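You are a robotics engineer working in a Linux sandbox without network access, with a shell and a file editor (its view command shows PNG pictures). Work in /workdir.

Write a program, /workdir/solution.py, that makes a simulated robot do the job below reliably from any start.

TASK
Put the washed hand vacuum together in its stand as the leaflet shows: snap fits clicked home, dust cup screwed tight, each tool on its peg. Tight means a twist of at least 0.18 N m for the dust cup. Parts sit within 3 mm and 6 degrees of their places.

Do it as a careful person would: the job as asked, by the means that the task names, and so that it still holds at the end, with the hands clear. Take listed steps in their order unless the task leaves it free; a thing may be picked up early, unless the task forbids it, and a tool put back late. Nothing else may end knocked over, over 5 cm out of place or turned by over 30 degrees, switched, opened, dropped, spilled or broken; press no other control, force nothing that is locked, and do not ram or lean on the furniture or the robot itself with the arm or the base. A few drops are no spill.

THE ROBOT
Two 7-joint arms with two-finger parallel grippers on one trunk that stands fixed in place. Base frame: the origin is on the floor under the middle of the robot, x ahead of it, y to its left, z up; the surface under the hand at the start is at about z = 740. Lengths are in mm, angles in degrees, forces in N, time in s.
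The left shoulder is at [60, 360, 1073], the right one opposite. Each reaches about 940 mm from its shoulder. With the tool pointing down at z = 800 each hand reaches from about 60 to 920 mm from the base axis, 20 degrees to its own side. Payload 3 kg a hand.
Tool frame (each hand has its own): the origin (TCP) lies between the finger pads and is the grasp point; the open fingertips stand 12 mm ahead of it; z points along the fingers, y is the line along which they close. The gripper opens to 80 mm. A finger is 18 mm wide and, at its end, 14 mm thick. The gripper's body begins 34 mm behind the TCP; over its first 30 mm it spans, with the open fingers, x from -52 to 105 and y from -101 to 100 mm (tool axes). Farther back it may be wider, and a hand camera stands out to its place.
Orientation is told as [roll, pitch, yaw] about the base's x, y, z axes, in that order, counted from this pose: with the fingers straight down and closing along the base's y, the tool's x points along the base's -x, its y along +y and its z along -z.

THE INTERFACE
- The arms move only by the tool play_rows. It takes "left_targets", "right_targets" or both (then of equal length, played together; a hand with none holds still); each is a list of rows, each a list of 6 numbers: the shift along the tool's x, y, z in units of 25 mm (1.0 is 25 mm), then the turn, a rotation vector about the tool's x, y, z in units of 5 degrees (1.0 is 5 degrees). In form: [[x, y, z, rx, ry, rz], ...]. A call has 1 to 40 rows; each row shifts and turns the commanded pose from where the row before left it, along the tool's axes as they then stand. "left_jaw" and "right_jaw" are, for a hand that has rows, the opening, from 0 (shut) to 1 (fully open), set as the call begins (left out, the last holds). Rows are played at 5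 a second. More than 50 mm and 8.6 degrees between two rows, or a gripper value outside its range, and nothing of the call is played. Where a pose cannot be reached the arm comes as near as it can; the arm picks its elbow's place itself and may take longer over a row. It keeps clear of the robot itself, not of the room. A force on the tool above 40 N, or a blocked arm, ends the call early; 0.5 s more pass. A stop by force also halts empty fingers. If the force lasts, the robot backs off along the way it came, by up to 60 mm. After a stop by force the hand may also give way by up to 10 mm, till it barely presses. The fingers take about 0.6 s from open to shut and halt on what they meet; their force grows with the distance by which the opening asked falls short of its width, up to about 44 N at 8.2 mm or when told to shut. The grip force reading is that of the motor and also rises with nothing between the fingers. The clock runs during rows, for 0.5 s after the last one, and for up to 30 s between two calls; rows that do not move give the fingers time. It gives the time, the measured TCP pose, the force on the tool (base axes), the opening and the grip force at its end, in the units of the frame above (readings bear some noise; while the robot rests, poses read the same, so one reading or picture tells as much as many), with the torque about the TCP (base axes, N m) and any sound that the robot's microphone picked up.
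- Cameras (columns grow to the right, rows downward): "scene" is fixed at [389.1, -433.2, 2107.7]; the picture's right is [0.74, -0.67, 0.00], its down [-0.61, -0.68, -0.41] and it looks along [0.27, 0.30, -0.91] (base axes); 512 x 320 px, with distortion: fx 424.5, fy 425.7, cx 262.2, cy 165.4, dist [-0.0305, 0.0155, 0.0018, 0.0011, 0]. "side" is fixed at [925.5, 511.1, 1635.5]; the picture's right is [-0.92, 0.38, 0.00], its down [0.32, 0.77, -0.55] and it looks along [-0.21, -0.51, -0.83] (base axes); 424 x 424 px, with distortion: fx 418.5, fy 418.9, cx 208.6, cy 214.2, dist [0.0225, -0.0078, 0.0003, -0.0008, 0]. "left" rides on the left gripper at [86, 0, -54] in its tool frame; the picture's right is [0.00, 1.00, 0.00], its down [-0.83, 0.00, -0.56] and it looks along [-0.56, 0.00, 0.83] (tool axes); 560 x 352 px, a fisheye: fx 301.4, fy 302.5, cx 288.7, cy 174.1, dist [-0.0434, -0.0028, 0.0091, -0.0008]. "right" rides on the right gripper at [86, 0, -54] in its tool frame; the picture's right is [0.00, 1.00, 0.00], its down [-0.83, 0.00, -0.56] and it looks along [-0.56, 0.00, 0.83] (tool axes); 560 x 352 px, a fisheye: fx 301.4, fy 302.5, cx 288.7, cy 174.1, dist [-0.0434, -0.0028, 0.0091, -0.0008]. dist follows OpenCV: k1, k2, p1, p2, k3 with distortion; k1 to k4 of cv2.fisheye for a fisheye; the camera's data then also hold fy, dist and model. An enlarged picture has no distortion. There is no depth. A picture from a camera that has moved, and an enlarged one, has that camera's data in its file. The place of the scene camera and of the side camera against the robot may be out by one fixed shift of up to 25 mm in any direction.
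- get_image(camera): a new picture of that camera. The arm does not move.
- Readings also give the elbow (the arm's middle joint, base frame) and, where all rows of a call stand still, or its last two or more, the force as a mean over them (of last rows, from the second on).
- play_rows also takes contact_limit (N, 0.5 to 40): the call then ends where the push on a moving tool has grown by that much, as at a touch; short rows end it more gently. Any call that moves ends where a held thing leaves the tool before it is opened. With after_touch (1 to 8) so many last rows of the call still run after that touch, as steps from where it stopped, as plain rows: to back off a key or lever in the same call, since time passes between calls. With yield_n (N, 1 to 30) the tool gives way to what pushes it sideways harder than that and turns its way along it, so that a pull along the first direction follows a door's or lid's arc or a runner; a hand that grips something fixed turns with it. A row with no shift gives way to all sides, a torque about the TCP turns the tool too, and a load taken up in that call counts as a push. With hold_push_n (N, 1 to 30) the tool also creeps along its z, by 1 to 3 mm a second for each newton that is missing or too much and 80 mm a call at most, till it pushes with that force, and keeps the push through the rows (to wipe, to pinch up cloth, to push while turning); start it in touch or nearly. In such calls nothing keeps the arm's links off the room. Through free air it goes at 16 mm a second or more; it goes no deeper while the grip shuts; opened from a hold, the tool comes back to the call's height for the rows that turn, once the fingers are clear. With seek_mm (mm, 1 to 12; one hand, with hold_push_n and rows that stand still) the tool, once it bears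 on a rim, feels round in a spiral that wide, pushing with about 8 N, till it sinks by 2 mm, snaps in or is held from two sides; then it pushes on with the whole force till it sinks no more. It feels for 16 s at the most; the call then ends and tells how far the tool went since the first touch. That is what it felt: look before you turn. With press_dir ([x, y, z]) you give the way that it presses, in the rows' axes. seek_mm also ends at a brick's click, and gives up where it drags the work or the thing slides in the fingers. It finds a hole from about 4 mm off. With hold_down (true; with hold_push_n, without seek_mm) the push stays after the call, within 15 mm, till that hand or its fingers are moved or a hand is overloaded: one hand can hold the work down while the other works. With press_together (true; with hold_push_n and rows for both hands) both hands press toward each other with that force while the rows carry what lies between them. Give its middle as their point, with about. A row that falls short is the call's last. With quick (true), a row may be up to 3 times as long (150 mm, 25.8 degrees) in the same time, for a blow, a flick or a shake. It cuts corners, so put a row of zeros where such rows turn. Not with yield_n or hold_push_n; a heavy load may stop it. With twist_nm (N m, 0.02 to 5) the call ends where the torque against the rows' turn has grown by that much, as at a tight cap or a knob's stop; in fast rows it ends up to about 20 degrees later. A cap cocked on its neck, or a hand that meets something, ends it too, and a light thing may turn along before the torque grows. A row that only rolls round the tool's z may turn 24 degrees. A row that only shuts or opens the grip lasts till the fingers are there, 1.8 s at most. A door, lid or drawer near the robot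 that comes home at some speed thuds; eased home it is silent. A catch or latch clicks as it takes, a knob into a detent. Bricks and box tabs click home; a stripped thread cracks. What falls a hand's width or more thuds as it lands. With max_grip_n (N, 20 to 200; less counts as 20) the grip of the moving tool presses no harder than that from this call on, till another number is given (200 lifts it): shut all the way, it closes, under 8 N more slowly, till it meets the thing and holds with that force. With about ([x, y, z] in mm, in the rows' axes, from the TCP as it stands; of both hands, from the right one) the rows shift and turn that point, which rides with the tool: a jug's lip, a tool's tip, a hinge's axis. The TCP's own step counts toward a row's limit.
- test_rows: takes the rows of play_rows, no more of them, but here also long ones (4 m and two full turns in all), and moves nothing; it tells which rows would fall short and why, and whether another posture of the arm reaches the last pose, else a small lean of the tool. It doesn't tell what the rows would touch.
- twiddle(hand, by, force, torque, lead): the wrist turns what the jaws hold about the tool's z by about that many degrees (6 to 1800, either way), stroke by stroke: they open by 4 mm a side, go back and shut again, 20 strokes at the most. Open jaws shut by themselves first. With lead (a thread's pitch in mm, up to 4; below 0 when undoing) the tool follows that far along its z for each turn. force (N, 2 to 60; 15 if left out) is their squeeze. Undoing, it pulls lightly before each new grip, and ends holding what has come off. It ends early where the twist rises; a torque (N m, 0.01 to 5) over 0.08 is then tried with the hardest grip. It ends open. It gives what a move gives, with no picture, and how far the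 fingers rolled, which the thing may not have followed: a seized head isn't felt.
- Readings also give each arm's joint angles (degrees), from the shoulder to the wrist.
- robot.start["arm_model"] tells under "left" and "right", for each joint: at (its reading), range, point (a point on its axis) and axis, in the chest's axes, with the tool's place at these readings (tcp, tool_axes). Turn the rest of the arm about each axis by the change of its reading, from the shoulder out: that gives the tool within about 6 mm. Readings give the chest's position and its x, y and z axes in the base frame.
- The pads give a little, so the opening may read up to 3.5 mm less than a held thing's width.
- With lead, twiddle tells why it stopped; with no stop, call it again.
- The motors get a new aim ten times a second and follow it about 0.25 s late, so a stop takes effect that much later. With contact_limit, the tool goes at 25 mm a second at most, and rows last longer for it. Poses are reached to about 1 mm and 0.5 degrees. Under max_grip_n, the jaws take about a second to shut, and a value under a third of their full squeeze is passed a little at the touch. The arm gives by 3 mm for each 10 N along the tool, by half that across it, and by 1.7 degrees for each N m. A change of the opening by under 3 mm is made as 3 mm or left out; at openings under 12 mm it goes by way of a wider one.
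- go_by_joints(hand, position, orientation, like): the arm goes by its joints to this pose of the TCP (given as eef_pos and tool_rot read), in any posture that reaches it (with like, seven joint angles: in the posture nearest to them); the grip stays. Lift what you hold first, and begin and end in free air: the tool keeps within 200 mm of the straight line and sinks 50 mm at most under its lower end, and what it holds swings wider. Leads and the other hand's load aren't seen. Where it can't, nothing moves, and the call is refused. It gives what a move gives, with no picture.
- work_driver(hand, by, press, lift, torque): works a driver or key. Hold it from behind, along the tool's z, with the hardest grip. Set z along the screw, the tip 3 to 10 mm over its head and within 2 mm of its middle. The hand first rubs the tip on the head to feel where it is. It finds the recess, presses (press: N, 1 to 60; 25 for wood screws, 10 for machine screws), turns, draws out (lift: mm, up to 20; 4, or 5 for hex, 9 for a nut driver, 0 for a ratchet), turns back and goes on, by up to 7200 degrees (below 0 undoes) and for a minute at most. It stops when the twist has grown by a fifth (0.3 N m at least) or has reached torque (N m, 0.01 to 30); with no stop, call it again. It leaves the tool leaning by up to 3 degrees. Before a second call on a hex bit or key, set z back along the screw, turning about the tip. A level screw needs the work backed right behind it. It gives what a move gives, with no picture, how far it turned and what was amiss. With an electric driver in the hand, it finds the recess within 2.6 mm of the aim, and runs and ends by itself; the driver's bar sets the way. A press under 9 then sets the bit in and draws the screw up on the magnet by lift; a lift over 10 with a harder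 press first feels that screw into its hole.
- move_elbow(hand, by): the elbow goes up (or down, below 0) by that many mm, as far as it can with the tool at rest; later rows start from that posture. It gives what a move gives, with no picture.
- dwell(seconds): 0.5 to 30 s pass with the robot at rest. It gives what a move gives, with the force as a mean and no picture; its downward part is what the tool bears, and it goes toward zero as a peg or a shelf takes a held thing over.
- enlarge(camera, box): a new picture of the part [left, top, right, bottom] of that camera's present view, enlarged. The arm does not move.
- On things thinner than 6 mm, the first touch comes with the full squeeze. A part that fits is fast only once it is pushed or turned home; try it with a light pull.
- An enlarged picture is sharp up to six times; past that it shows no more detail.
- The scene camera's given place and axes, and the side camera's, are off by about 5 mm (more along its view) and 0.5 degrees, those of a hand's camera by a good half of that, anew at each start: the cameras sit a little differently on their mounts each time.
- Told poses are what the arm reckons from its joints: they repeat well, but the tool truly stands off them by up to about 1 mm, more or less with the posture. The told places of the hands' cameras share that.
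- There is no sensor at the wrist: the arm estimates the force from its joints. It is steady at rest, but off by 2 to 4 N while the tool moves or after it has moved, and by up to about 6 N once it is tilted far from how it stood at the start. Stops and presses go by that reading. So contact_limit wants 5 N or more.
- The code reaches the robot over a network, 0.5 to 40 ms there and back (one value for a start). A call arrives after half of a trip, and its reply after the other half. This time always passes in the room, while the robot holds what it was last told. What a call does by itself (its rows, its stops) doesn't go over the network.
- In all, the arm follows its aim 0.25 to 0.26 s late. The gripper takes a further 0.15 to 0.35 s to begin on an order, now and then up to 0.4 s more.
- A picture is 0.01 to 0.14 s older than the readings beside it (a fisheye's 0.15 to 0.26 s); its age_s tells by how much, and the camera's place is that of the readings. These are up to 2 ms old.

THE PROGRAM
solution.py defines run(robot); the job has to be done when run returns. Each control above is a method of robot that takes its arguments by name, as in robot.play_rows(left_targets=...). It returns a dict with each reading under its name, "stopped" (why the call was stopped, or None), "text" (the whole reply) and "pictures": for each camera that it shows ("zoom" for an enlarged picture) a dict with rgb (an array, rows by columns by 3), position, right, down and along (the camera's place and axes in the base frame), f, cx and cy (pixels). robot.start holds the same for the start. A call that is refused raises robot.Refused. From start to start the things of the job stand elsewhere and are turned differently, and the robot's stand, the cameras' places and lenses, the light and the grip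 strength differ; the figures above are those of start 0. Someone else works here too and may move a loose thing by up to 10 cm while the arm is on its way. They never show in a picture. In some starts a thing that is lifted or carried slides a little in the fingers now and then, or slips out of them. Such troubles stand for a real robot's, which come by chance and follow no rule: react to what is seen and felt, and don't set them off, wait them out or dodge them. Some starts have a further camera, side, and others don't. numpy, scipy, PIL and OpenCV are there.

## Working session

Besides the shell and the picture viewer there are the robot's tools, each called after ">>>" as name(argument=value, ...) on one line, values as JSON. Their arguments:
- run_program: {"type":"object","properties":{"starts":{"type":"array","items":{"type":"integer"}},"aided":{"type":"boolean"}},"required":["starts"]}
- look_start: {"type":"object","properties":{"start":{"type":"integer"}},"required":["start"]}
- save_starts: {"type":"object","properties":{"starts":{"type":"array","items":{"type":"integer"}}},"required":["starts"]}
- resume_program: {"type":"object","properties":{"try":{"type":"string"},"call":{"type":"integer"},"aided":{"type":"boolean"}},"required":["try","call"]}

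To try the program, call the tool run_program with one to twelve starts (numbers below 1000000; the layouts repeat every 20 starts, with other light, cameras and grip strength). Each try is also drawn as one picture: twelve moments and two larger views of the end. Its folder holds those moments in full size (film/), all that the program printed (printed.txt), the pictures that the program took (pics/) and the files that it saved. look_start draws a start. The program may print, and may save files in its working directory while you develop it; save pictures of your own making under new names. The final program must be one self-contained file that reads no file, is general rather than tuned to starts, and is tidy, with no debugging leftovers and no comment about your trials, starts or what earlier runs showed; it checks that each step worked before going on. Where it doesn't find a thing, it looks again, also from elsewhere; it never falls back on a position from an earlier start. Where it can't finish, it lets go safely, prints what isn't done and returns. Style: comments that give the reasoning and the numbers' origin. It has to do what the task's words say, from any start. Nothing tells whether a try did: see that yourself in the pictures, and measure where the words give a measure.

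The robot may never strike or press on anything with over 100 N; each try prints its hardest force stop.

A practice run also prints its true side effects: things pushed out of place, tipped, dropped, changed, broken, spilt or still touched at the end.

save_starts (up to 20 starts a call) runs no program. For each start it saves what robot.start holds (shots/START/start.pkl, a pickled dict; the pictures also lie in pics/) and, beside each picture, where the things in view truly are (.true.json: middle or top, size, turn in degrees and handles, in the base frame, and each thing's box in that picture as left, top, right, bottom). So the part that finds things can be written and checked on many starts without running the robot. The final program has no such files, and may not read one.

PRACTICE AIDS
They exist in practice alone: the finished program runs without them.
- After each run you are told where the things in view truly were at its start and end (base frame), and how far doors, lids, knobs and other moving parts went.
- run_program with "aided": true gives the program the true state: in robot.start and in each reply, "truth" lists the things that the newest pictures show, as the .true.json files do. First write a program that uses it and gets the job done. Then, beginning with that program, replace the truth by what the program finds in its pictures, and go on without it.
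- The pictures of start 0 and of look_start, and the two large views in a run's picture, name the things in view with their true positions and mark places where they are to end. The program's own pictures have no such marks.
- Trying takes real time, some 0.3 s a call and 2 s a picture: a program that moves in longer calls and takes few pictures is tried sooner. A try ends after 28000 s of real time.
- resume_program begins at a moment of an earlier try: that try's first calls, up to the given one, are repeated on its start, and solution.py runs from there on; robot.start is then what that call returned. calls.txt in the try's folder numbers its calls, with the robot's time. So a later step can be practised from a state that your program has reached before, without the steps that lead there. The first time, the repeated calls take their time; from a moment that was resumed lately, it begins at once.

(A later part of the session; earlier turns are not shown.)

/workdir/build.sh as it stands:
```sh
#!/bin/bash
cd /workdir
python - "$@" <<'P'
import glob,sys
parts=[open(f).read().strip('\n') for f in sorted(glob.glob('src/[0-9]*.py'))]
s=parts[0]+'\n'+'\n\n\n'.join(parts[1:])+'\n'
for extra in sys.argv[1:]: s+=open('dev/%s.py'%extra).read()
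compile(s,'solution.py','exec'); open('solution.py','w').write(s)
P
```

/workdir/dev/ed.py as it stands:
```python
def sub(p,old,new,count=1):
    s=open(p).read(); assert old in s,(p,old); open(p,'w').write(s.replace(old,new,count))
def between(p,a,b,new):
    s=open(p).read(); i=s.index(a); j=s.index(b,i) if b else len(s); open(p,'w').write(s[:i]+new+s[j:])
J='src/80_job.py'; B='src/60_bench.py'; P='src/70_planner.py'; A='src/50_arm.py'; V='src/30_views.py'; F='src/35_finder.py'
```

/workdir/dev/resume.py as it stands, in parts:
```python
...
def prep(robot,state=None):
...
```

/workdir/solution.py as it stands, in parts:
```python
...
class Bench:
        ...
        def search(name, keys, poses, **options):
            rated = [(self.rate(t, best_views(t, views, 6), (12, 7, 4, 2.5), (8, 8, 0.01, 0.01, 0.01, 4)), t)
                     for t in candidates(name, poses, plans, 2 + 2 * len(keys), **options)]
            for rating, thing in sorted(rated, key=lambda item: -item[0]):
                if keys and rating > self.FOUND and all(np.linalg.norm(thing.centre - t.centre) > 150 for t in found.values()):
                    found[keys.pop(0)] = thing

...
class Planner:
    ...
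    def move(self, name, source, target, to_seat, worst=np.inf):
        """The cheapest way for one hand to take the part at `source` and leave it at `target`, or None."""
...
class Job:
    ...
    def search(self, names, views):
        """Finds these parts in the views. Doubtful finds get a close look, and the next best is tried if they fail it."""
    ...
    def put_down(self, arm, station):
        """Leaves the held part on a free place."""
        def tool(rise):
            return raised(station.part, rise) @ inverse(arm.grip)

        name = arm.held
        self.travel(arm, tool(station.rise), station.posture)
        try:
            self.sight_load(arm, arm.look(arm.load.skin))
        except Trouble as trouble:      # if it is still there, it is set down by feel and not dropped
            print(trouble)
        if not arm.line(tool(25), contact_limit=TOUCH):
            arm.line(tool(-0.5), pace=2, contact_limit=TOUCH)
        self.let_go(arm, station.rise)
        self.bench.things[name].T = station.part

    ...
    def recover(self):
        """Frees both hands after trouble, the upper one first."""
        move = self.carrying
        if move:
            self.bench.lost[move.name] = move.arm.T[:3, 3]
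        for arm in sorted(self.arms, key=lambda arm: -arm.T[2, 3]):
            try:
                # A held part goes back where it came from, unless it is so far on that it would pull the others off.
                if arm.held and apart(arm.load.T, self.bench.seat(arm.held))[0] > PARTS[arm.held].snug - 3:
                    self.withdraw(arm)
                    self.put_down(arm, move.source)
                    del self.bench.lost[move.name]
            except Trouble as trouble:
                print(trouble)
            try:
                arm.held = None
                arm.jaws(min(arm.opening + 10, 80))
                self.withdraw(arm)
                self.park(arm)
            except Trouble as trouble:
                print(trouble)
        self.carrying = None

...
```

```bash
cd /workdir && ls runs/042_start529/state* runs/042_start557/state* && grep -n "TROUBLE\|>> " runs/042_start529/log.txt | head -30; tail -3 runs/042_start557/calls.txt; grep -n "TROUBLE\|>> " runs/042_start557/log.txt | tail -30
```

```text
runs/042_start529/state0085.pkl
runs/042_start529/state0246.pkl
runs/042_start529/state0393.pkl
runs/042_start529/state0538.pkl
runs/042_start557/state0085.pkl
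runs/042_start557/state0163.pkl
runs/042_start557/state0191.pkl
runs/042_start557/state0262.pkl
runs/042_start557/state0301.pkl
runs/042_start557/state0338.pkl
runs/042_start557/state0427.pkl
runs/042_start557/state0463.pkl
runs/042_start557/state0490.pkl
runs/042_start557/state0648.pkl
runs/042_start557/state0677.pkl
runs/042_start557/state0705.pkl
runs/042_start557/state0770.pkl
runs/042_start557/state0801.pkl
runs/042_start557/state0877.pkl
runs/042_start557/state0938.pkl
runs/042_start557/state0998.pkl
1:>> survey cpu 1
42:>> search cpu 12
93:>> install battery cpu 43
94:>> take battery cost 0.0 rise 130 130 grasp [0.0, 0.0, 52.0, 0.0, 0.0, -1.0] cpu 44
108:>> insert left cpu 45
114:!! TROUBLE in insert the battery slipped out of the fingers
115:!! TROUBLE in install the battery slipped out of the fingers
116:>> recover cpu 45
123:>> survey cpu 45
161:>> search cpu 52
172:>> secure battery cpu 73
186:>> check_seated cpu 75
187:>> search cpu 75
231:>> search cpu 84
262:>> install battery cpu 127
263:!! TROUBLE in install the battery isn't to be seen
264:>> recover cpu 127
270:>> survey cpu 127
308:>> search cpu 135
319:>> secure battery cpu 160
334:>> check_seated cpu 162
335:>> search cpu 162
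378:>> search cpu 171
412:>> install battery cpu 219
413:!! TROUBLE in install the battery isn't to be seen
414:>> recover cpu 219
421:>> survey cpu 219
459:>> search cpu 227
471:>> secure battery cpu 259
485:>> check_seated cpu 261
1007 1750.8 s go_by_joints
1008 1753.0 s go_by_joints
1009 1754.1 s play_rows
960:>> secure cone right cpu 184
963:>> install mattress cpu 184
964:>> take mattress cost 0.3 rise 130 130 grasp [0.0, 0.0, 62.0, 0.0, 0.0, -1.0] cpu 185
982:!! TROUBLE in take the mattress slipped out of the fingers
983:!! TROUBLE in install the mattress slipped out of the fingers
984:>> recover cpu 185
990:>> survey cpu 185
1028:>> search cpu 192
1036:>> check_seated cpu 202
1037:>> search cpu 202
1055:>> install mattress cpu 202
1056:>> check_ends mattress cpu 202
1065:!! TROUBLE in install no hand can get at the mattress
1066:>> recover cpu 291
1073:>> survey cpu 291
1111:>> search cpu 298
1112:>> check_seated cpu 298
1113:>> search cpu 298
1131:>> install mattress cpu 298
1132:>> check_ends mattress cpu 298
1140:!! TROUBLE in install no hand can get at the mattress
1141:>> recover cpu 393
1148:>> survey cpu 393
1186:>> search cpu 401
1187:>> check_seated cpu 401
1188:>> search cpu 401
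1206:>> install mattress cpu 401
1207:>> check_ends mattress cpu 401
1215:!! TROUBLE in install no hand can get at the mattress
1216:>> recover cpu 497
```

```bash
cd /workdir && cat > dev/exp.py <<'E'

_Job=Job
_run=run
def run(robot):
    global Job
    job=prep(robot,'042_start529/state0085.pkl'); job.bench.things.pop('battery'); job.bench.begun=True; job.bench.lost['battery']=np.array([684,-23,941.])
    Job=lambda robot: job
    _run(robot)
E
./build.sh debug resume exp
```

```text
(no output)
```

>>> resume_program(try="042_start529", call=544, aided=true)

```text
start 529: the program ran to its end; ended at 2136 s after 698 calls; force stops 0; side effects: none; picture: runs/043_start529/film.png
truly, at the start (base frame, mm): battery pack middle [753.0, 224.0, 780.0], turned -95.0 degrees; sealing ring middle [660.0, 132.0, 760.0], turned -95.0 degrees; foam sleeve middle [580.0, 255.0, 764.0], turned 1.0 degrees; mesh strainer middle [741.0, 94.0, 768.0], turned -128.0 degrees; extension tube middle [630.0, -443.0, 796.0], turned -173.0 degrees; crevice nozzle middle [605.0, -345.0, 788.0], turned -176.0 degrees; dusting brush middle [576.0, -460.0, 772.0], turned 41.0 degrees; mattress nozzle middle [679.0, -407.0, 775.0], turned -30.0 degrees; motor unit middle [669.0, 232.0, 787.0], turned -95.0 degrees; pleated filter middle [740.0, 171.0, 758.0], turned -101.0 degrees; dust cup middle [746.0, -368.0, 782.0], turned -87.0 degrees; nose cone middle [767.0, -435.0, 765.0], turned -81.0 degrees; vacuum stand middle [678.0, -130.0, 763.0], turned -90.0 degrees; vacuum parts tray middle [664.0, 182.0, 751.0], turned -95.0 degrees; nozzle tray middle [664.0, -423.0, 745.0], turned -87.0 degrees; vacuum leaflet middle [939.0, -117.0, 873.0], turned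 -90.0 degrees
truly, at the end (base frame, mm): battery pack middle [678.0, -35.0, 794.0], turned -121.0 degrees; sealing ring middle [678.0, -35.0, 876.0], turned -96.0 degrees; foam sleeve middle [678.0, -35.0, 906.0], turned -15.0 degrees; mesh strainer middle [678.0, -35.0, 911.0], turned -128.0 degrees; extension tube middle [678.0, -104.0, 810.0], turned -68.0 degrees; crevice nozzle middle [678.0, -150.0, 802.0], turned -90.0 degrees; dusting brush middle [678.0, -195.0, 786.0], turned -125.0 degrees; mattress nozzle middle [678.0, -240.0, 789.0], turned -90.0 degrees; motor unit middle [678.0, -35.0, 859.0], turned -110.0 degrees; pleated filter middle [678.0, -35.0, 908.0], turned 64.0 degrees; dust cup middle [678.0, -35.0, 914.0], turned -64.0 degrees; nose cone middle [678.0, -35.0, 960.0], turned -50.0 degrees; nozzle tray middle [664.0, -422.0, 745.0], turned -87.0 degrees
the right arm was stopped in row 3 (right hand): the force on the tool changed by as much as was asked; the commanded pose now lies on the row's line, as far along as the tool got
the right arm was stopped in row 5 (right hand): the force on the tool changed by as much as was asked; the commanded pose now lies on the row's line, as far along as the tool got
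the motor isn't where it was
The vacuum is put together.
```

```bash
cd /workdir && grep -n "TROUBLE\|>> \|fit .* battery" runs/043_start529/log.txt | head -70 | cut -c1-190; cat > dev/exp.py <<'E'

_Job=Job
_run=run
def run(robot):
    global Job
    job=prep(robot,'042_start557/state0998.pkl'); job.bench.lost['mattress']=job.bench.things['mattress'].centre
    Job=lambda robot: job
    _run(robot)
E
./build.sh debug resume exp
```

```text
1:>> survey cpu 1
39:>> search cpu 10
45:   fit 2 battery share 0.82 at [674.7, -46.0, 806.4] tilt 43.7 moved [-0.3, 1.1, -0.8] 0.8 deg | truth [675.0, -47.0, 806.0] 44 err [-0.3, 1.0, 0.4]
48:   fit 3 battery share 0.72 at [675.7, -46.3, 806.2] tilt 43.5 moved [0.9, -0.3, -0.1] 0.3 deg | truth [675.0, -47.0, 806.0] 44 err [0.7, 0.7, 0.2]
49:>> check_seated cpu 32
50:>> search cpu 32
68:>> install battery cpu 32
69:>> check_ends battery cpu 32
73:   fit 4 battery share 0.87 at [674.2, -46.5, 806.3] tilt 43.8 moved [-1.4, -0.2, -1.6] 5.3 deg | truth [675.0, -47.0, 806.0] 44 err [-0.8, 0.5, 0.3]
74:   fit 5 battery share 0.60 at [676.3, -40.2, 799.8] tilt 136.9 moved [-1.1, -0.7, -0.8] 5.0 deg | truth [675.0, -47.0, 806.0] 44 err [1.3, 6.8, -6.2]
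75:   fit 6 battery share 0.87 at [674.2, -46.4, 806.3] tilt 43.8 moved [-0.0, 0.0, -0.0] 0.1 deg | truth [675.0, -47.0, 806.0] 44 err [-0.8, 0.6, 0.3]
76:>> take battery cost 0.4 rise 100 130 grasp [0.0, 0.0, 52.0, 0.0, 0.0, -1.0] cpu 33
81:   fit 7 battery share 0.73 at [675.8, -47.5, 805.4] tilt 43.3 moved [1.6, -1.0, -0.9] 1.3 deg | truth [675.0, -47.0, 806.0] 44 err [0.8, -0.5, -0.6]
83:   fit 8 battery share 0.72 at [676.0, -47.5, 805.5] tilt 43.4 moved [0.1, -0.0, 0.1] 0.3 deg | truth [675.0, -47.0, 806.0] 44 err [1.0, -0.5, -0.5]
84:   fit 9 battery share 0.72 at [675.9, -47.5, 805.5] tilt 43.3 moved [-0.1, 0.0, 0.1] 0.1 deg | truth [675.0, -47.0, 806.0] 44 err [0.9, -0.5, -0.5]
86:!! TROUBLE in take the right arm was stopped in row 3 (right hand): the force on the tool changed by as much as was asked; the commanded pose now lies on the row's line, as far along as t
87:!! TROUBLE in install the right arm was stopped in row 3 (right hand): the force on the tool changed by as much as was asked; the commanded pose now lies on the row's line, as far along a
88:>> recover cpu 34
96:>> survey cpu 34
134:>> search cpu 43
140:>> check_seated cpu 46
141:>> search cpu 46
159:>> install battery cpu 46
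160:>> check_ends battery cpu 46
164:   fit 11 battery share 0.83 at [674.5, -46.3, 806.9] tilt 43.6 moved [-0.2, 0.2, -0.6] 1.3 deg | truth [675.0, -47.0, 806.0] 44 err [-0.5, 0.7, 0.9]
165:   fit 12 battery share 0.67 at [676.1, -40.1, 800.0] tilt 136.3 moved [-0.3, -0.4, -0.1] 0.6 deg | truth [675.0, -47.0, 806.0] 44 err [1.1, 6.9, -6.0]
166:   fit 13 battery share 0.83 at [674.6, -46.0, 806.5] tilt 43.7 moved [0.1, 0.3, -0.4] 0.2 deg | truth [675.0, -47.0, 806.0] 44 err [-0.4, 1.0, 0.5]
167:>> take battery cost 0.4 rise 100 130 grasp [-1.04, 0.0, 51.91, 0.17, 0.0, -0.98] cpu 47
172:   fit 14 battery share 0.72 at [675.5, -47.5, 806.1] tilt 43.2 moved [0.9, -1.5, -0.4] 0.7 deg | truth [675.0, -47.0, 806.0] 44 err [0.5, -0.5, 0.1]
174:   fit 15 battery share 0.72 at [675.7, -47.5, 806.0] tilt 43.2 moved [0.2, -0.0, -0.1] 0.2 deg | truth [675.0, -47.0, 806.0] 44 err [0.7, -0.5, -0.0]
175:   fit 16 battery share 0.71 at [675.6, -47.5, 805.9] tilt 43.2 moved [-0.1, -0.0, -0.1] 0.5 deg | truth [675.0, -47.0, 806.0] 44 err [0.6, -0.5, -0.1]
177:!! TROUBLE in take the right arm was stopped in row 5 (right hand): the force on the tool changed by as much as was asked; the commanded pose now lies on the row's line, as far along as 
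178:!! TROUBLE in install the right arm was stopped in row 5 (right hand): the force on the tool changed by as much as was asked; the commanded pose now lies on the row's line, as far along 
179:>> recover cpu 48
186:>> survey cpu 48
224:>> search cpu 57
225:>> check_seated cpu 57
226:>> search cpu 57
244:>> install battery cpu 57
245:>> check_ends battery cpu 57
248:   fit 17 battery share 0.77 at [675.3, -46.0, 806.6] tilt 43.6 moved [0.4, 0.7, -0.5] 1.0 deg | truth [675.0, -47.0, 806.0] 44 err [0.3, 1.0, 0.6]
249:   fit 18 battery share 0.66 at [677.2, -40.0, 799.7] tilt 136.3 moved [0.6, -0.1, -0.0] 0.7 deg | truth [675.0, -47.0, 806.0] 44 err [2.2, 7.0, -6.3]
250:   fit 19 battery share 0.78 at [675.5, -45.8, 806.2] tilt 43.7 moved [0.2, 0.2, -0.4] 0.5 deg | truth [675.0, -47.0, 806.0] 44 err [0.5, 1.2, 0.2]
251:>> take battery cost 0.3 rise 100 130 grasp [1.04, 0.0, 51.91, -0.17, 0.0, -0.98] cpu 58
256:   fit 20 battery share 0.91 at [675.0, -46.3, 806.0] tilt 43.7 moved [-0.4, -0.5, -0.2] 0.4 deg | truth [675.0, -47.0, 806.0] 44 err [0.0, 0.7, 0.0]
258:   fit 21 battery share 0.81 at [674.7, -46.2, 806.3] tilt 43.7 moved [-0.3, 0.1, 0.3] 0.6 deg | truth [675.0, -47.0, 806.0] 44 err [-0.3, 0.8, 0.3]
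259:   fit 22 battery share 0.83 at [674.8, -46.4, 806.3] tilt 43.8 moved [0.1, -0.2, 0.0] 0.8 deg | truth [675.0, -47.0, 806.0] 44 err [-0.2, 0.6, 0.3]
264:   fit 23 battery share 0.81 at [673.7, -44.7, 906.1] tilt 52.3 moved [-1.2, 1.0, -0.0] 8.5 deg | truth [674.0, -45.0, 906.0] 52 err [-0.3, 0.3, 0.1]
265:>> insert right cpu 59
270:   fit 24 battery share 0.80 at [678.1, -34.3, 924.1] tilt 0.2 moved [0.0, 0.0, -0.2] 0.2 deg | truth [678.0, -35.0, 924.0] 0 err [0.1, 0.7, 0.1]
274:   fit 26 battery share 0.79 at [677.9, -33.6, 826.4] tilt 0.2 moved [-0.1, -0.1, 0.1] 0.1 deg | truth [678.0, -35.0, 826.0] 0 err [-0.1, 1.4, 0.4]
282:>> secure battery right cpu 61
283:   fit 28 battery share 0.81 at [678.2, -33.1, 794.2] tilt 0.1 moved [-0.0, 0.4, 0.2] 0.1 deg | truth [678.0, -34.0, 794.0] 0 err [0.2, 0.9, 0.2]
284:   fit 29 battery share 0.81 at [678.2, -33.1, 794.2] tilt 0.2 moved [-0.0, 0.5, -12.8] 0.2 deg | truth [678.0, -34.0, 794.0] 0 err [0.2, 0.9, 0.2]
285:   fit 30 battery share 0.80 at [678.2, -33.1, 794.3] tilt 0.2 moved [-0.0, 0.5, -25.7] 0.2 deg | truth [678.0, -34.0, 794.0] 0 err [0.2, 0.9, 0.3]
286:>> install motor cpu 61
287:>> take motor cost 0.0 rise 130 48 grasp [0.0, 0.0, 54.0, 0.0, 0.0, -1.0] cpu 62
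300:!! TROUBLE in take the motor isn't where it was
301:!! TROUBLE in install the motor isn't where it was
302:>> recover cpu 62
309:>> survey cpu 62
347:>> search cpu 71
356:>> check_seated cpu 73
357:>> search cpu 73
375:>> install motor cpu 73
376:>> take motor cost 0.0 rise 130 48 grasp [0.0, 0.0, 54.0, 0.0, 0.0, -1.0] cpu 74
389:>> insert left cpu 75
394:   fit 39 battery share 0.69 at [678.3, -34.4, 793.8] tilt 0.0 moved [0.1, -1.3, -0.2] 0.0 deg | truth [678.0, -34.0, 794.0] 0 err [0.3, -0.4, -0.2]
398:   fit 41 battery share 0.79 at [678.3, -34.4, 793.7] tilt 0.0 moved [-0.0, -0.0, -0.0] 0.0 deg | truth [678.0, -34.0, 794.0] 0 err [0.3, -0.4, -0.3]
402:>> press left motor cpu 75
```

>>> resume_program(try="042_start557", call=1009, aided=true)

```text
start 557: the program ran to its end; ended at 2161 s after 219 calls; force stops 0; side effects: none; picture: runs/044_start557/film.png
truly, at the start (base frame, mm): battery pack middle [745.0, 303.0, 780.0], turned -152.0 degrees; sealing ring middle [676.0, 173.0, 760.0], turned -86.0 degrees; foam sleeve middle [572.0, 253.0, 764.0], turned -74.0 degrees; mesh strainer middle [573.0, 150.0, 768.0], turned -50.0 degrees; extension tube middle [629.0, -390.0, 796.0], turned -35.0 degrees; crevice nozzle middle [594.0, -331.0, 788.0], turned -157.0 degrees; dusting brush middle [681.0, -471.0, 772.0], turned -155.0 degrees; mattress nozzle middle [551.0, -419.0, 775.0], turned -121.0 degrees; motor unit middle [647.0, 260.0, 770.0], turned -118.0 degrees; pleated filter middle [752.0, 230.0, 758.0], turned 179.0 degrees; dust cup middle [738.0, -330.0, 782.0], turned -90.0 degrees; nose cone middle [714.0, -407.0, 765.0], turned -99.0 degrees; vacuum parts tray middle [673.0, 223.0, 751.0], turned -86.0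 degrees; vacuum stand middle [678.0, -80.0, 763.0], turned -90.0 degrees; nozzle tray middle [653.0, -380.0, 745.0], turned -90.0 degrees; vacuum leaflet middle [953.0, -77.0, 873.0], turned -91.0 degrees
truly, at the end (base frame, mm): battery pack middle [678.0, 15.0, 794.0], turned 170.0 degrees; sealing ring middle [678.0, 15.0, 876.0], turned -111.0 degrees; foam sleeve middle [679.0, 14.0, 906.0], turned -98.0 degrees; mesh strainer middle [679.0, 15.0, 911.0], turned 36.0 degrees; extension tube middle [678.0, -54.0, 810.0], turned 55.0 degrees; crevice nozzle middle [678.0, -100.0, 802.0], turned -91.0 degrees; dusting brush middle [678.0, -145.0, 786.0], turned -80.0 degrees; mattress nozzle middle [678.0, -190.0, 789.0], turned 90.0 degrees; motor unit middle [678.0, 15.0, 859.0], turned 23.0 degrees; pleated filter middle [678.0, 15.0, 908.0], turned 42.0 degrees; dust cup middle [678.0, 15.0, 914.0], turned -75.0 degrees; nose cone middle [678.0, 15.0, 960.0], turned -100.0 degrees; nozzle tray middle [653.0, -379.0, 745.0], turned -90.0 degrees
The vacuum is put together.
```

```bash
cd /workdir && export OMP_NUM_THREADS=1 OPENBLAS_NUM_THREADS=1 && cat > src/00_head.py <<'E'
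"""Puts the hand vacuum together in its stand, in the order of the leaflet.

The leaflet's steps: battery into the stand's socket; motor unit onto it (click); sealing ring; pleated
filter, hole down (click); foam sleeve; mesh strainer; dust cup (screwed tight); nose cone (click); the
four tools onto their pegs.

How it is done:
- The hand cameras look over the table, and known shapes are fitted to the edges in their pictures. The
  fixed cameras aren't used: they may be out by 25 mm, and the fits want about 1 mm.
- A planner picks hand, grasp and posture for each part, and sets it down for a second grip if it lies
  so that no hand can bring it home in one go.
- Before a part is lowered, one picture shows both it and what it goes onto, so that the errors of the
  camera and of the arm drop out. All moves near things end at a light touch.
- Each step is checked: by a picture, by the click of a snap fit, by the twist on the cup. After any
  trouble the hands are freed, the table is mapped afresh, and the job goes on from what is then seen.
"""
E
python - <<'E'
exec(open('dev/ed.py').read())
p='src/25_catalogue.py'
s=open(p).read()
if not s.startswith('# ===='):
    open(p,'w').write('''# ======================================================================================
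# The things of the job
# ======================================================================================

'''+s)
E
./build.sh && wc solution.py && (python -m pyflakes solution.py 2>&1 | head; python -m pycodestyle --max-line-length=140 solution.py 2>&1 | head -20)
python - <<'E'
import ast,re,collections
s=open('/workdir/solution.py').read()
t=ast.parse(s)
defs=[]
for n in ast.walk(t):
    if isinstance(n,(ast.FunctionDef,ast.ClassDef)): defs.append(n.name)
    if isinstance(n,ast.Name) and isinstance(n.ctx,ast.Store): defs.append(n.id)
    if isinstance(n,ast.Attribute) and isinstance(n.ctx,ast.Store): defs.append(n.attr)
    if isinstance(n,ast.alias): defs.append(n.asname or n.name)
uses=collections.Counter()
for n in ast.walk(t):
    if isinstance(n,ast.Name) and isinstance(n.ctx,ast.Load): uses[n.id]+=1
    if isinstance(n,ast.Attribute) and isinstance(n.ctx,ast.Load): uses[n.attr]+=1
print('unused', sorted({d for d in defs if not uses[d]}))
# unused locals / args per function
for f in ast.walk(t):
    if isinstance(f,ast.FunctionDef):
        loads={n.id for n in ast.walk(f) if isinstance(n,ast.Name) and isinstance(n.ctx,ast.Load)}
        st={n.id for n in ast.walk(f) if isinstance(n,ast.Name) and isinstance(n.ctx,ast.Store)}|{a.arg for a in f.args.args}
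        u=st-loads-{'_','self'}
        if u: print(f.name,u)
print('long lines',sorted(collections.Counter(len(l)//10*10 for l in s.split('\n')).items()))
print([l for l in s.split('\n') if re.search(r'trial|start \d|earlier run|debug|truth|open\(|pickle',l)][:30])
E
```

```text
  2086  14291 115037 solution.py
python3.13: No module named pyflakes
python3.13: No module named pycodestyle
unused ['_', '__init__', 'run']
long lines [(0, 297), (10, 119), (20, 217), (30, 227), (40, 163), (50, 141), (60, 164), (70, 136), (80, 166), (90, 151), (100, 161), (110, 82), (120, 54), (130, 9)]
['    others, trials = [o for o in others if o is not thing], []', '        trial = copy.copy(thing)', '        share, = fit([trial], views, [scale * np.array(slack)], others, reaches, axes=axes)', '        move = np.r_[(trial.centre - thing.centre) @ axes, np.degrees(rotvec(trial.T[:3, :3] @ thing.T[:3, :3].T)) @ axes]', '        trials.append((share - 0.006 * np.linalg.norm(move / np.maximum(slack, 0.2)), share, trial.T))', '    _, share, thing.T = max(trials, key=lambda trial: trial[0])', '        axes, pads, trials = arm.T[:3, :3], apply(arm.T, PAD * Z), []', '            trials.append((refit(load, [view], (1, 0.3, 1, 0.5, 2.5, 0.5), self.bench.others(load), axes), load.T))', '            if trials[0][0] > SEEN[arm.held]:       # it is about where it was', '        share, T = max(trials, key=lambda trial: trial[0])', '        trials = []', '            trial = Thing(name, raised(seat, rise))', '            share = refit(trial, [view], (0.3, 0.3, 1.5, 1.5, 1.5, 0.01 if trial.shape.round else 2), others)', '            trials.append((share * plausible(trial, view, others) - 0.05 * (rise > 0), trial.T))', '        share, T = max(trials, key=lambda trial: trial[0])']
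```

```bash
cd /workdir && export OMP_NUM_THREADS=1 OPENBLAS_NUM_THREADS=1 && sed -i 's/\btrials\b/guesses/g; s/\btrial\b/guess/g' src/*.py && python - <<'E'
exec(open('dev/ed.py').read())
sub(J,'''                    del self.bench.lost[move.name]
            except Trouble as trouble:
''','''                    del self.bench.lost[move.name]
            except Exception as trouble:
''')
sub(J,'''        except Trouble as trouble:
            print(trouble)
            setbacks''','''        except Exception as trouble:        # whatever it was, the hands must not be left in the work
            print(trouble)
            setbacks''')
E
./build.sh && grep -n "guess" solution.py | cut -c1-170 && tail -16 solution.py && awk 'length>128' solution.py | wc -l && python -c "
import time;t=time.time();import solution;print(time.time()-t)"; cp solution.py /workdir/dev/final_v1.py
```

```text
639:    others, guesses = [o for o in others if o is not thing], []
641:        guess = copy.copy(thing)
642:        share, = fit([guess], views, [scale * np.array(slack)], others, reaches, axes=axes)
643:        move = np.r_[(guess.centre - thing.centre) @ axes, np.degrees(rotvec(guess.T[:3, :3] @ thing.T[:3, :3].T)) @ axes]
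644:        guesses.append((share - 0.006 * np.linalg.norm(move / np.maximum(slack, 0.2)), share, guess.T))
645:    _, share, thing.T = max(guesses, key=lambda guess: guess[0])
1673:        axes, pads, guesses = arm.T[:3, :3], apply(arm.T, PAD * Z), []
1677:            guesses.append((refit(load, [view], (1, 0.3, 1, 0.5, 2.5, 0.5), self.bench.others(load), axes), load.T))
1678:            if guesses[0][0] > SEEN[arm.held]:       # it is about where it was
1680:        share, T = max(guesses, key=lambda guess: guess[0])
1884:        guesses = []
1886:            guess = Thing(name, raised(seat, rise))
1887:            share = refit(guess, [view], (0.3, 0.3, 1.5, 1.5, 1.5, 0.01 if guess.shape.round else 2), others)
1888:            guesses.append((share * plausible(guess, view, others) - 0.05 * (rise > 0), guess.T))
1889:        share, T = max(guesses, key=lambda guess: guess[0])
        if self.undone():
            raise Trouble("something has come off again")


def run(robot):
    job, setbacks = Job(robot), Counter()
    while max(setbacks.values(), default=0) < TRIES:
        try:
            job.work()
            print("The vacuum is put together.")
            return
        except Exception as trouble:        # whatever it was, the hands must not be left in the work
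            print(trouble)
            setbacks[job.bench.due()] += 1
            job.recover()
    print("Not done:", "; ".join(job.undone()))
10
1.2437543869018555
```

>>> run_program(starts=[1000,1001,1002,1003,1004,1005,1006,1007,1008,1009])

```text
start 1000: the program ran to its end; ended at 1654 s after 921 calls; force stops 0; side effects: vac motor on the floor; picture: runs/045_start1000/film.png
truly, at the start (base frame, mm): battery pack middle [825.0, 357.0, 780.0], turned 67.0 degrees; sealing ring middle [761.0, 221.0, 760.0], turned -84.0 degrees; foam sleeve middle [666.0, 312.0, 764.0], turned -84.0 degrees; mesh strainer middle [664.0, 199.0, 768.0], turned -160.0 degrees; extension tube middle [819.0, -249.0, 796.0], turned -167.0 degrees; crevice nozzle middle [785.0, -319.0, 788.0], turned -13.0 degrees; dusting brush middle [717.0, -256.0, 772.0], turned 91.0 degrees; mattress nozzle middle [891.0, -448.0, 769.0], turned -29.0 degrees; motor unit middle [728.0, 305.0, 770.0], turned 150.0 degrees; pleated filter middle [830.0, 263.0, 758.0], turned -5.0 degrees; dust cup middle [845.0, -308.0, 771.0], turned 98.0 degrees; nose cone middle [652.0, -302.0, 765.0], turned -91.0 degrees; vacuum parts tray middle [756.0, 271.0, 751.0], turned -84.0 degrees; nozzle tray middle [753.0, -330.0, 745.0], turned -90.0 degrees; vacuum stand middle [778.0, -30.0, 763.0], turned -90.0 degrees
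truly, at the end (base frame, mm): battery pack middle [779.0, 65.0, 794.0], turned 38.0 degrees; sealing ring middle [761.0, 221.0, 760.0], turned -84.0 degrees; foam sleeve middle [666.0, 312.0, 764.0], turned -84.0 degrees; mesh strainer middle [664.0, 199.0, 768.0], turned -160.0 degrees; extension tube middle [819.0, -249.0, 796.0], turned -167.0 degrees; crevice nozzle middle [785.0, -319.0, 788.0], turned -13.0 degrees; dusting brush middle [717.0, -256.0, 772.0], turned 91.0 degrees; mattress nozzle middle [891.0, -448.0, 769.0], turned -29.0 degrees; motor unit middle [898.0, 787.0, 25.0], turned 102.0 degrees; pleated filter middle [830.0, 266.0, 758.0], turned 83.0 degrees; dust cup middle [845.0, -308.0, 771.0], turned 98.0 degrees; nose cone middle [652.0, -302.0, 765.0], turned -91.0 degrees
the motor isn't where it was
the motor slipped out of the fingers
the motor isn't to be seen
the motor isn't to be seen
the motor isn't to be seen
the motor isn't to be seen
the motor isn't to be seen
Not done: the motor isn't in its place; the ring isn't in its place; the filter isn't in its place; the foam isn't in its place; the strainer isn't in its place; the cup isn't in its place; the cone isn't in its place; the mattress isn't in its place; the brush isn't in its place; the crevice isn't in its place; the tube isn't in its place; the cup isn't screwed tight

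start 1001: the program ran to its end; ended at 948 s after 534 calls; force stops 0; side effects: none; picture: runs/045_start1001/film.png
truly, at the start (base frame, mm): battery pack middle [729.0, 269.0, 780.0], turned 9.0 degrees; sealing ring middle [633.0, 156.0, 760.0], turned -94.0 degrees; foam sleeve middle [550.0, 277.0, 764.0], turned 79.0 degrees; mesh strainer middle [528.0, 221.0, 768.0], turned 22.0 degrees; extension tube middle [645.0, -529.0, 796.0], turned 168.0 degrees; crevice nozzle middle [562.0, -393.0, 788.0], turned -64.0 degrees; dusting brush middle [624.0, -472.0, 772.0], turned -64.0 degrees; mattress nozzle middle [649.0, -379.0, 775.0], turned 37.0 degrees; motor unit middle [640.0, 255.0, 787.0], turned -94.0 degrees; pleated filter middle [749.0, 193.0, 758.0], turned -119.0 degrees; dust cup middle [716.0, -371.0, 770.0], turned -38.0 degrees; nose cone middle [752.0, -510.0, 765.0], turned 92.0 degrees; vacuum parts tray middle [637.0, 205.0, 751.0], turned -94.0 degrees; vacuum stand middle [678.0, -130.0, 763.0], turned -90.0 degrees; nozzle tray middle [666.0, -441.0, 745.0], turned -84.0 degrees
truly, at the end (base frame, mm): battery pack middle [679.0, -35.0, 794.0], turned -9.0 degrees; sealing ring middle [679.0, -35.0, 876.0], turned -98.0 degrees; foam sleeve middle [679.0, -35.0, 906.0], turned 12.0 degrees; mesh strainer middle [679.0, -36.0, 911.0], turned -12.0 degrees; extension tube middle [678.0, -105.0, 810.0], turned -88.0 degrees; crevice nozzle middle [678.0, -149.0, 802.0], turned 90.0 degrees; dusting brush middle [678.0, -195.0, 786.0], turned -79.0 degrees; mattress nozzle middle [678.0, -240.0, 789.0], turned 89.0 degrees; motor unit middle [679.0, -35.0, 859.0], turned -112.0 degrees; pleated filter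 middle [679.0, -35.0, 908.0], turned 78.0 degrees; dust cup middle [679.0, -35.0, 914.0], turned -91.0 degrees; nose cone middle [679.0, -35.0, 960.0], turned 136.0 degrees; nozzle tray middle [666.0, -441.0, 745.0], turned -84.0 degrees; vacuum parts tray middle [636.0, 206.0, 751.0], turned -94.0 degrees
The vacuum is put together.

start 1002: the program ran to its end; ended at 1090 s after 640 calls; force stops 0; side effects: none; picture: runs/045_start1002/film.png
truly, at the start (base frame, mm): battery pack middle [729.0, 393.0, 780.0], turned -137.0 degrees; sealing ring middle [633.0, 319.0, 760.0], turned -85.0 degrees; foam sleeve middle [540.0, 411.0, 764.0], turned -85.0 degrees; mesh strainer middle [565.0, 348.0, 768.0], turned -67.0 degrees; extension tube middle [683.0, -294.0, 796.0], turned -95.0 degrees; crevice nozzle middle [755.0, -212.0, 788.0], turned -156.0 degrees; dusting brush middle [552.0, -317.0, 772.0], turned -24.0 degrees; mattress nozzle middle [627.0, -218.0, 775.0], turned -136.0 degrees; motor unit middle [605.0, 435.0, 770.0], turned -4.0 degrees; pleated filter middle [578.0, 281.0, 758.0], turned 174.0 degrees; dust cup middle [723.0, -152.0, 770.0], turned -63.0 degrees; nose cone middle [550.0, -198.0, 765.0], turned 102.0 degrees; nozzle tray middle [653.0, -230.0, 745.0], turned -90.0 degrees; vacuum stand middle [678.0, 70.0, 763.0], turned -90.0 degrees; vacuum parts tray middle [629.0, 369.0, 751.0], turned -85.0 degrees; vacuum leaflet middle [944.0, 105.0, 873.0], turned -77.0 degrees
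truly, at the end (base frame, mm): battery pack middle [677.0, 165.0, 794.0], turned -156.0 degrees; sealing ring middle [678.0, 165.0, 876.0], turned -105.0 degrees; foam sleeve middle [677.0, 165.0, 906.0], turned -90.0 degrees; mesh strainer middle [678.0, 164.0, 911.0], turned -89.0 degrees; extension tube middle [678.0, 95.0, 810.0], turned -5.0 degrees; crevice nozzle middle [678.0, 50.0, 802.0], turned -90.0 degrees; dusting brush middle [678.0, 5.0, 786.0], turned 36.0 degrees; mattress nozzle middle [678.0, -40.0, 789.0], turned -91.0 degrees; motor unit middle [677.0, 165.0, 859.0], turned 176.0 degrees; pleated filter middle [677.0, 165.0, 908.0], turned 56.0 degrees; dust cup middle [677.0, 165.0, 914.0], turned -78.0 degrees; nose cone middle [677.0, 165.0, 960.0], turned 147.0 degrees; vacuum parts tray middle [629.0, 368.0, 751.0], turned -85.0 degrees; nozzle tray middle [653.0, -230.0, 745.0], turned -90.0 degrees
the motor isn't where it was
The vacuum is put together.

start 1003: the program ran to its end; ended at 1309 s after 771 calls; force stops 0; side effects: none; picture: runs/045_start1003/film.png
truly, at the start (base frame, mm): battery pack middle [839.0, 331.0, 780.0], turned -95.0 degrees; sealing ring middle [746.0, 239.0, 760.0], turned -95.0 degrees; foam sleeve middle [656.0, 354.0, 764.0], turned 43.0 degrees; mesh strainer middle [652.0, 284.0, 768.0], turned 47.0 degrees; extension tube middle [778.0, -355.0, 796.0], turned -86.0 degrees; crevice nozzle middle [686.0, -297.0, 788.0], turned -77.0 degrees; dusting brush middle [690.0, -428.0, 772.0], turned -114.0 degrees; mattress nozzle middle [797.0, -285.0, 775.0], turned -79.0 degrees; motor unit middle [736.0, 356.0, 770.0], turned -178.0 degrees; pleated filter middle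 [801.0, 222.0, 758.0], turned 27.0 degrees; dust cup middle [875.0, -298.0, 782.0], turned -91.0 degrees; nose cone middle [873.0, -398.0, 765.0], turned -91.0 degrees; vacuum parts tray middle [750.0, 288.0, 751.0], turned -95.0 degrees; nozzle tray middle [789.0, -346.0, 745.0], turned -91.0 degrees; vacuum stand middle [778.0, -30.0, 763.0], turned -90.0 degrees
truly, at the end (base frame, mm): battery pack middle [778.0, 65.0, 794.0], turned -125.0 degrees; sealing ring middle [778.0, 65.0, 876.0], turned -110.0 degrees; foam sleeve middle [778.0, 64.0, 906.0], turned -15.0 degrees; mesh strainer middle [779.0, 64.0, 911.0], turned 31.0 degrees; extension tube middle [778.0, -4.0, 810.0], turned 4.0 degrees; crevice nozzle middle [778.0, -49.0, 802.0], turned 89.0 degrees; dusting brush middle [778.0, -95.0, 786.0], turned -54.0 degrees; mattress nozzle middle [778.0, -140.0, 789.0], turned -91.0 degrees; motor unit middle [778.0, 65.0, 859.0], turned 51.0 degrees; pleated filter middle [778.0, 65.0, 908.0], turned -10.0 degrees; dust cup middle [778.0, 65.0, 914.0], turned -66.0 degrees; nose cone middle [778.0, 65.0, 960.0], turned -61.0 degrees
the motor isn't where it was
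the filter isn't where it was
the foam isn't in the fingers as it should be
The vacuum is put together.

start 1004: the program ran to its end; ended at 1096 s after 636 calls; force stops 0; side effects: none; picture: runs/045_start1004/film.png
truly, at the start (base frame, mm): battery pack middle [832.0, 272.0, 780.0], turned -114.0 degrees; sealing ring middle [729.0, 236.0, 760.0], turned -100.0 degrees; foam sleeve middle [680.0, 367.0, 764.0], turned 97.0 degrees; mesh strainer middle [671.0, 274.0, 768.0], turned -75.0 degrees; extension tube middle [631.0, -256.0, 796.0], turned 122.0 degrees; crevice nozzle middle [685.0, -295.0, 788.0], turned -176.0 degrees; dusting brush middle [755.0, -278.0, 772.0], turned -86.0 degrees; mattress nozzle middle [764.0, -332.0, 775.0], turned 78.0 degrees; motor unit middle [746.0, 334.0, 787.0], turned -100.0 degrees; pleated filter middle [815.0, 348.0, 758.0], turned -9.0 degrees; dust cup middle [815.0, -284.0, 771.0], turned -132.0 degrees; nose cone middle [833.0, -396.0, 765.0], turned -89.0 degrees; vacuum stand middle [778.0, -30.0, 763.0], turned -90.0 degrees; vacuum parts tray middle [737.0, 285.0, 751.0], turned -100.0 degrees; nozzle tray middle [747.0, -347.0, 745.0], turned -89.0 degrees; vacuum leaflet middle [1046.0, -115.0, 873.0], turned -75.0 degrees
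truly, at the end (base frame, mm): battery pack middle [778.0, 65.0, 794.0], turned -163.0 degrees; sealing ring middle [778.0, 65.0, 876.0], turned -134.0 degrees; foam sleeve middle [777.0, 64.0, 906.0], turned 86.0 degrees; mesh strainer middle [777.0, 64.0, 911.0], turned -127.0 degrees; extension tube middle [778.0, -5.0, 810.0], turned -164.0 degrees; crevice nozzle middle [778.0, -50.0, 802.0], turned -91.0 degrees; dusting brush middle [778.0, -95.0, 786.0], turned -70.0 degrees; mattress nozzle middle [778.0, -140.0, 789.0], turned 90.0 degrees; motor unit middle [778.0, 65.0, 859.0], turned -150.0 degrees; pleated filter middle [778.0, 65.0, 908.0], turned 78.0 degrees; dust cup middle [778.0, 65.0, 914.0], turned -63.0 degrees; nose cone middle [778.0, 65.0, 960.0], turned -45.0 degrees
the left arm was stopped in row 5 (left hand): the force on the tool changed by as much as was asked; the commanded pose now lies on the row's line, as far along as the tool got
The vacuum is put together.

start 1005: the program ran to its end; ended at 1016 s after 584 calls; force stops 0; side effects: none; picture: runs/045_start1005/film.png
truly, at the start (base frame, mm): battery pack middle [812.0, 320.0, 780.0], turned -122.0 degrees; sealing ring middle [717.0, 221.0, 760.0], turned -89.0 degrees; foam sleeve middle [653.0, 335.0, 764.0], turned -4.0 degrees; mesh strainer middle [609.0, 207.0, 768.0], turned -56.0 degrees; extension tube middle [694.0, -436.0, 796.0], turned 168.0 degrees; crevice nozzle middle [601.0, -368.0, 788.0], turned -43.0 degrees; dusting brush middle [619.0, -428.0, 772.0], turned -176.0 degrees; mattress nozzle middle [720.0, -377.0, 775.0], turned 64.0 degrees; motor unit middle [716.0, 321.0, 787.0], turned -89.0 degrees; pleated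 filter middle [830.0, 200.0, 758.0], turned 62.0 degrees; dust cup middle [801.0, -328.0, 782.0], turned -89.0 degrees; nose cone middle [821.0, -441.0, 765.0], turned 17.0 degrees; vacuum parts tray middle [717.0, 271.0, 751.0], turned -89.0 degrees; vacuum stand middle [728.0, -80.0, 763.0], turned -90.0 degrees; nozzle tray middle [717.0, -379.0, 745.0], turned -89.0 degrees; vacuum leaflet middle [987.0, -84.0, 873.0], turned -85.0 degrees
truly, at the end (base frame, mm): battery pack middle [728.0, 15.0, 794.0], turned -152.0 degrees; sealing ring middle [728.0, 16.0, 876.0], turned -105.0 degrees; foam sleeve middle [728.0, 15.0, 906.0], turned -37.0 degrees; mesh strainer middle [727.0, 15.0, 911.0], turned -70.0 degrees; extension tube middle [728.0, -55.0, 810.0], turned 122.0 degrees; crevice nozzle middle [728.0, -100.0, 802.0], turned 90.0 degrees; dusting brush middle [728.0, -145.0, 786.0], turned -70.0 degrees; mattress nozzle middle [728.0, -189.0, 789.0], turned 90.0 degrees; motor unit middle [728.0, 15.0, 859.0], turned -120.0 degrees; pleated filter middle [728.0, 15.0, 908.0], turned 81.0 degrees; dust cup middle [728.0, 15.0, 914.0], turned -64.0 degrees; nose cone middle [728.0, 15.0, 960.0], turned 41.0 degrees; nozzle tray middle [717.0, -379.0, 745.0], turned -89.0 degrees
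the cone isn't where it was
The vacuum is put together.

start 1006: the program ran to its end; ended at 862 s after 543 calls; force stops 0; side effects: none; picture: runs/045_start1006/film.png
truly, at the start (base frame, mm): battery pack middle [754.0, 281.0, 780.0], turned -85.0 degrees; sealing ring middle [678.0, 173.0, 760.0], turned -85.0 degrees; foam sleeve middle [780.0, 228.0, 764.0], turned 94.0 degrees; mesh strainer middle [579.0, 200.0, 768.0], turned 0.0 degrees; extension tube middle [669.0, -325.0, 796.0], turned -95.0 degrees; crevice nozzle middle [548.0, -304.0, 788.0], turned -15.0 degrees; dusting brush middle [586.0, -467.0, 772.0], turned 102.0 degrees; mattress nozzle middle [607.0, -383.0, 775.0], turned 151.0 degrees; motor unit middle [688.0, 256.0, 771.0], turned 5.0 degrees; pleated filter middle [658.0, 308.0, 758.0], turned -100.0 degrees; dust cup middle [727.0, -350.0, 770.0], turned -106.0 degrees; nose cone middle [682.0, -461.0, 765.0], turned -136.0 degrees; vacuum stand middle [678.0, -80.0, 763.0], turned -90.0 degrees; vacuum parts tray middle [674.0, 223.0, 751.0], turned -85.0 degrees; nozzle tray middle [633.0, -396.0, 745.0], turned -92.0 degrees
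truly, at the end (base frame, mm): battery pack middle [678.0, 15.0, 794.0], turned -100.0 degrees; sealing ring middle [685.0, 103.0, 750.0], turned 126.0 degrees; foam sleeve middle [780.0, 228.0, 764.0], turned 94.0 degrees; mesh strainer middle [579.0, 200.0, 768.0], turned 0.0 degrees; extension tube middle [669.0, -325.0, 796.0], turned -95.0 degrees; crevice nozzle middle [548.0, -304.0, 788.0], turned -15.0 degrees; dusting brush middle [586.0, -467.0, 772.0], turned 102.0 degrees; mattress nozzle middle [607.0, -383.0, 775.0], turned 151.0 degrees; motor unit middle [678.0, 15.0, 859.0], turned 155.0 degrees; pleated filter middle [658.0, 308.0, 759.0], turned -100.0 degrees; dust cup middle [727.0, -350.0, 770.0], turned -106.0 degrees; nose cone middle [682.0, -461.0, 765.0], turned -136.0 degrees; nozzle tray middle [633.0, -396.0, 745.0], turned -92.0 degrees
the ring isn't in the fingers as it should be
no hand can get at the ring
no hand can get at the ring
no hand can get at the ring
no hand can get at the ring
no hand can get at the ring
no hand can get at the ring
Not done: the ring isn't in its place; the filter isn't in its place; the foam isn't in its place; the strainer isn't in its place; the cup isn't in its place; the cone isn't in its place; the mattress isn't in its place; the brush isn't in its place; the crevice isn't in its place; the tube isn't in its place; the cup isn't screwed tight

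start 1007: the program ran to its end; ended at 1140 s after 651 calls; force stops 0; side effects: none; picture: runs/045_start1007/film.png
truly, at the start (base frame, mm): battery pack middle [740.0, 366.0, 780.0], turned -91.0 degrees; sealing ring middle [654.0, 267.0, 760.0], turned -91.0 degrees; foam sleeve middle [543.0, 387.0, 764.0], turned 73.0 degrees; mesh strainer middle [583.0, 284.0, 768.0], turned -116.0 degrees; extension tube middle [609.0, -341.0, 796.0], turned 91.0 degrees; crevice nozzle middle [648.0, -277.0, 788.0], turned -119.0 degrees; dusting brush middle [547.0, -357.0, 772.0], turned 85.0 degrees; mattress nozzle middle [641.0, -200.0, 775.0], turned 81.0 degrees; motor unit middle [623.0, 367.0, 770.0], turned -40.0 degrees; pleated filter middle [719.0, 247.0, 758.0], turned 50.0 degrees; dust cup middle [727.0, -257.0, 770.0], turned -127.0 degrees; nose cone middle [692.0, -361.0, 765.0], turned 84.0 degrees; vacuum parts tray middle [655.0, 317.0, 751.0], turned -91.0 degrees; vacuum stand middle [678.0, 20.0, 763.0], turned -90.0 degrees; nozzle tray middle [650.0, -288.0, 745.0], turned -92.0 degrees; vacuum leaflet middle [944.0, 23.0, 873.0], turned -85.0 degrees
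truly, at the end (base frame, mm): battery pack middle [678.0, 115.0, 794.0], turned -123.0 degrees; sealing ring middle [678.0, 115.0, 876.0], turned -109.0 degrees; foam sleeve middle [678.0, 115.0, 906.0], turned 42.0 degrees; mesh strainer middle [679.0, 115.0, 911.0], turned -135.0 degrees; extension tube middle [678.0, 45.0, 810.0], turned 46.0 degrees; crevice nozzle middle [678.0, 0.0, 802.0], turned -90.0 degrees; dusting brush middle [678.0, -45.0, 786.0], turned 175.0 degrees; mattress nozzle middle [678.0, -90.0, 789.0], turned 90.0 degrees; motor unit middle [678.0, 115.0, 859.0], turned 97.0 degrees; pleated filter middle [678.0, 115.0, 908.0], turned 127.0 degrees; dust cup middle [678.0, 115.0, 914.0], turned -145.0 degrees; nose cone middle [678.0, 115.0, 960.0], turned 9.0 degrees; vacuum parts tray middle [655.0, 317.0, 751.0], turned -91.0 degrees; nozzle tray middle [650.0, -288.0, 745.0], turned -92.0 degrees
the motor isn't where it was
The vacuum is put together.

start 1008: the program ran to its end; ended at 1078 s after 610 calls; force stops 0; side effects: none; picture: runs/045_start1008/film.png
truly, at the start (base frame, mm): battery pack middle [776.0, 239.0, 780.0], turned -89.0 degrees; sealing ring middle [693.0, 138.0, 760.0], turned -89.0 degrees; foam sleeve middle [589.0, 236.0, 764.0], turned -143.0 degrees; mesh strainer middle [582.0, 176.0, 768.0], turned -178.0 degrees; extension tube middle [702.0, -438.0, 796.0], turned 24.0 degrees; crevice nozzle middle [715.0, -361.0, 788.0], turned 172.0 degrees; dusting brush middle [591.0, -500.0, 772.0], turned 14.0 degrees; mattress nozzle middle [730.0, -516.0, 775.0], turned -179.0 degrees; motor unit middle [691.0, 238.0, 787.0], turned -89.0 degrees; pleated filter middle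 [777.0, 118.0, 758.0], turned 47.0 degrees; dust cup middle [773.0, -402.0, 770.0], turned 18.0 degrees; nose cone middle [792.0, -481.0, 765.0], turned -91.0 degrees; vacuum parts tray middle [692.0, 188.0, 751.0], turned -89.0 degrees; nozzle tray middle [708.0, -430.0, 745.0], turned -91.0 degrees; vacuum stand middle [728.0, -130.0, 763.0], turned -90.0 degrees
truly, at the end (base frame, mm): battery pack middle [728.0, -35.0, 794.0], turned -107.0 degrees; sealing ring middle [728.0, -36.0, 876.0], turned -92.0 degrees; foam sleeve middle [729.0, -36.0, 906.0], turned -112.0 degrees; mesh strainer middle [729.0, -35.0, 911.0], turned 164.0 degrees; extension tube middle [728.0, -105.0, 810.0], turned 130.0 degrees; crevice nozzle middle [728.0, -150.0, 802.0], turned -90.0 degrees; dusting brush middle [728.0, -195.0, 786.0], turned 89.0 degrees; mattress nozzle middle [728.0, -240.0, 789.0], turned 90.0 degrees; motor unit middle [728.0, -35.0, 859.0], turned -108.0 degrees; pleated filter middle [728.0, -35.0, 908.0], turned 75.0 degrees; dust cup middle [728.0, -35.0, 914.0], turned -93.0 degrees; nose cone middle [728.0, -35.0, 960.0], turned -61.0 degrees; nozzle tray middle [708.0, -430.0, 745.0], turned -91.0 degrees
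the mattress slipped out of the fingers
The vacuum is put together.

start 1009: the program ran to its end; ended at 919 s after 525 calls; force stops 0; side effects: none; picture: runs/045_start1009/film.png
truly, at the start (base frame, mm): battery pack middle [753.0, 224.0, 780.0], turned -95.0 degrees; sealing ring middle [660.0, 132.0, 760.0], turned -95.0 degrees; foam sleeve middle [580.0, 255.0, 764.0], turned 1.0 degrees; mesh strainer middle [741.0, 94.0, 768.0], turned -128.0 degrees; extension tube middle [630.0, -443.0, 796.0], turned -173.0 degrees; crevice nozzle middle [605.0, -345.0, 788.0], turned -176.0 degrees; dusting brush middle [576.0, -460.0, 772.0], turned 41.0 degrees; mattress nozzle middle [679.0, -407.0, 775.0], turned -30.0 degrees; motor unit middle [669.0, 232.0, 787.0], turned -95.0 degrees; pleated filter middle [740.0, 171.0, 758.0], turned -101.0 degrees; dust cup middle [746.0, -368.0, 782.0], turned -87.0 degrees; nose cone middle [767.0, -435.0, 765.0], turned -81.0 degrees; vacuum stand middle [678.0, -130.0, 763.0], turned -90.0 degrees; vacuum parts tray middle [664.0, 182.0, 751.0], turned -95.0 degrees; nozzle tray middle [664.0, -423.0, 745.0], turned -87.0 degrees; vacuum leaflet middle [939.0, -117.0, 873.0], turned -90.0 degrees
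truly, at the end (base frame, mm): battery pack middle [678.0, -34.0, 794.0], turned -94.0 degrees; sealing ring middle [678.0, -34.0, 876.0], turned -126.0 degrees; foam sleeve middle [678.0, -34.0, 906.0], turned -10.0 degrees; mesh strainer middle [678.0, -34.0, 911.0], turned -125.0 degrees; extension tube middle [678.0, -105.0, 810.0], turned -68.0 degrees; crevice nozzle middle [678.0, -150.0, 802.0], turned -90.0 degrees; dusting brush middle [678.0, -195.0, 786.0], turned -125.0 degrees; mattress nozzle middle [678.0, -240.0, 789.0], turned -91.0 degrees; motor unit middle [678.0, -34.0, 859.0], turned -110.0 degrees; pleated filter middle [678.0, -34.0, 908.0], turned 72.0 degrees; dust cup middle [678.0, -34.0, 914.0], turned -65.0 degrees; nose cone middle [678.0, -34.0, 960.0], turned -50.0 degrees; nozzle tray middle [664.0, -423.0, 745.0], turned -87.0 degrees
The vacuum is put together.
```

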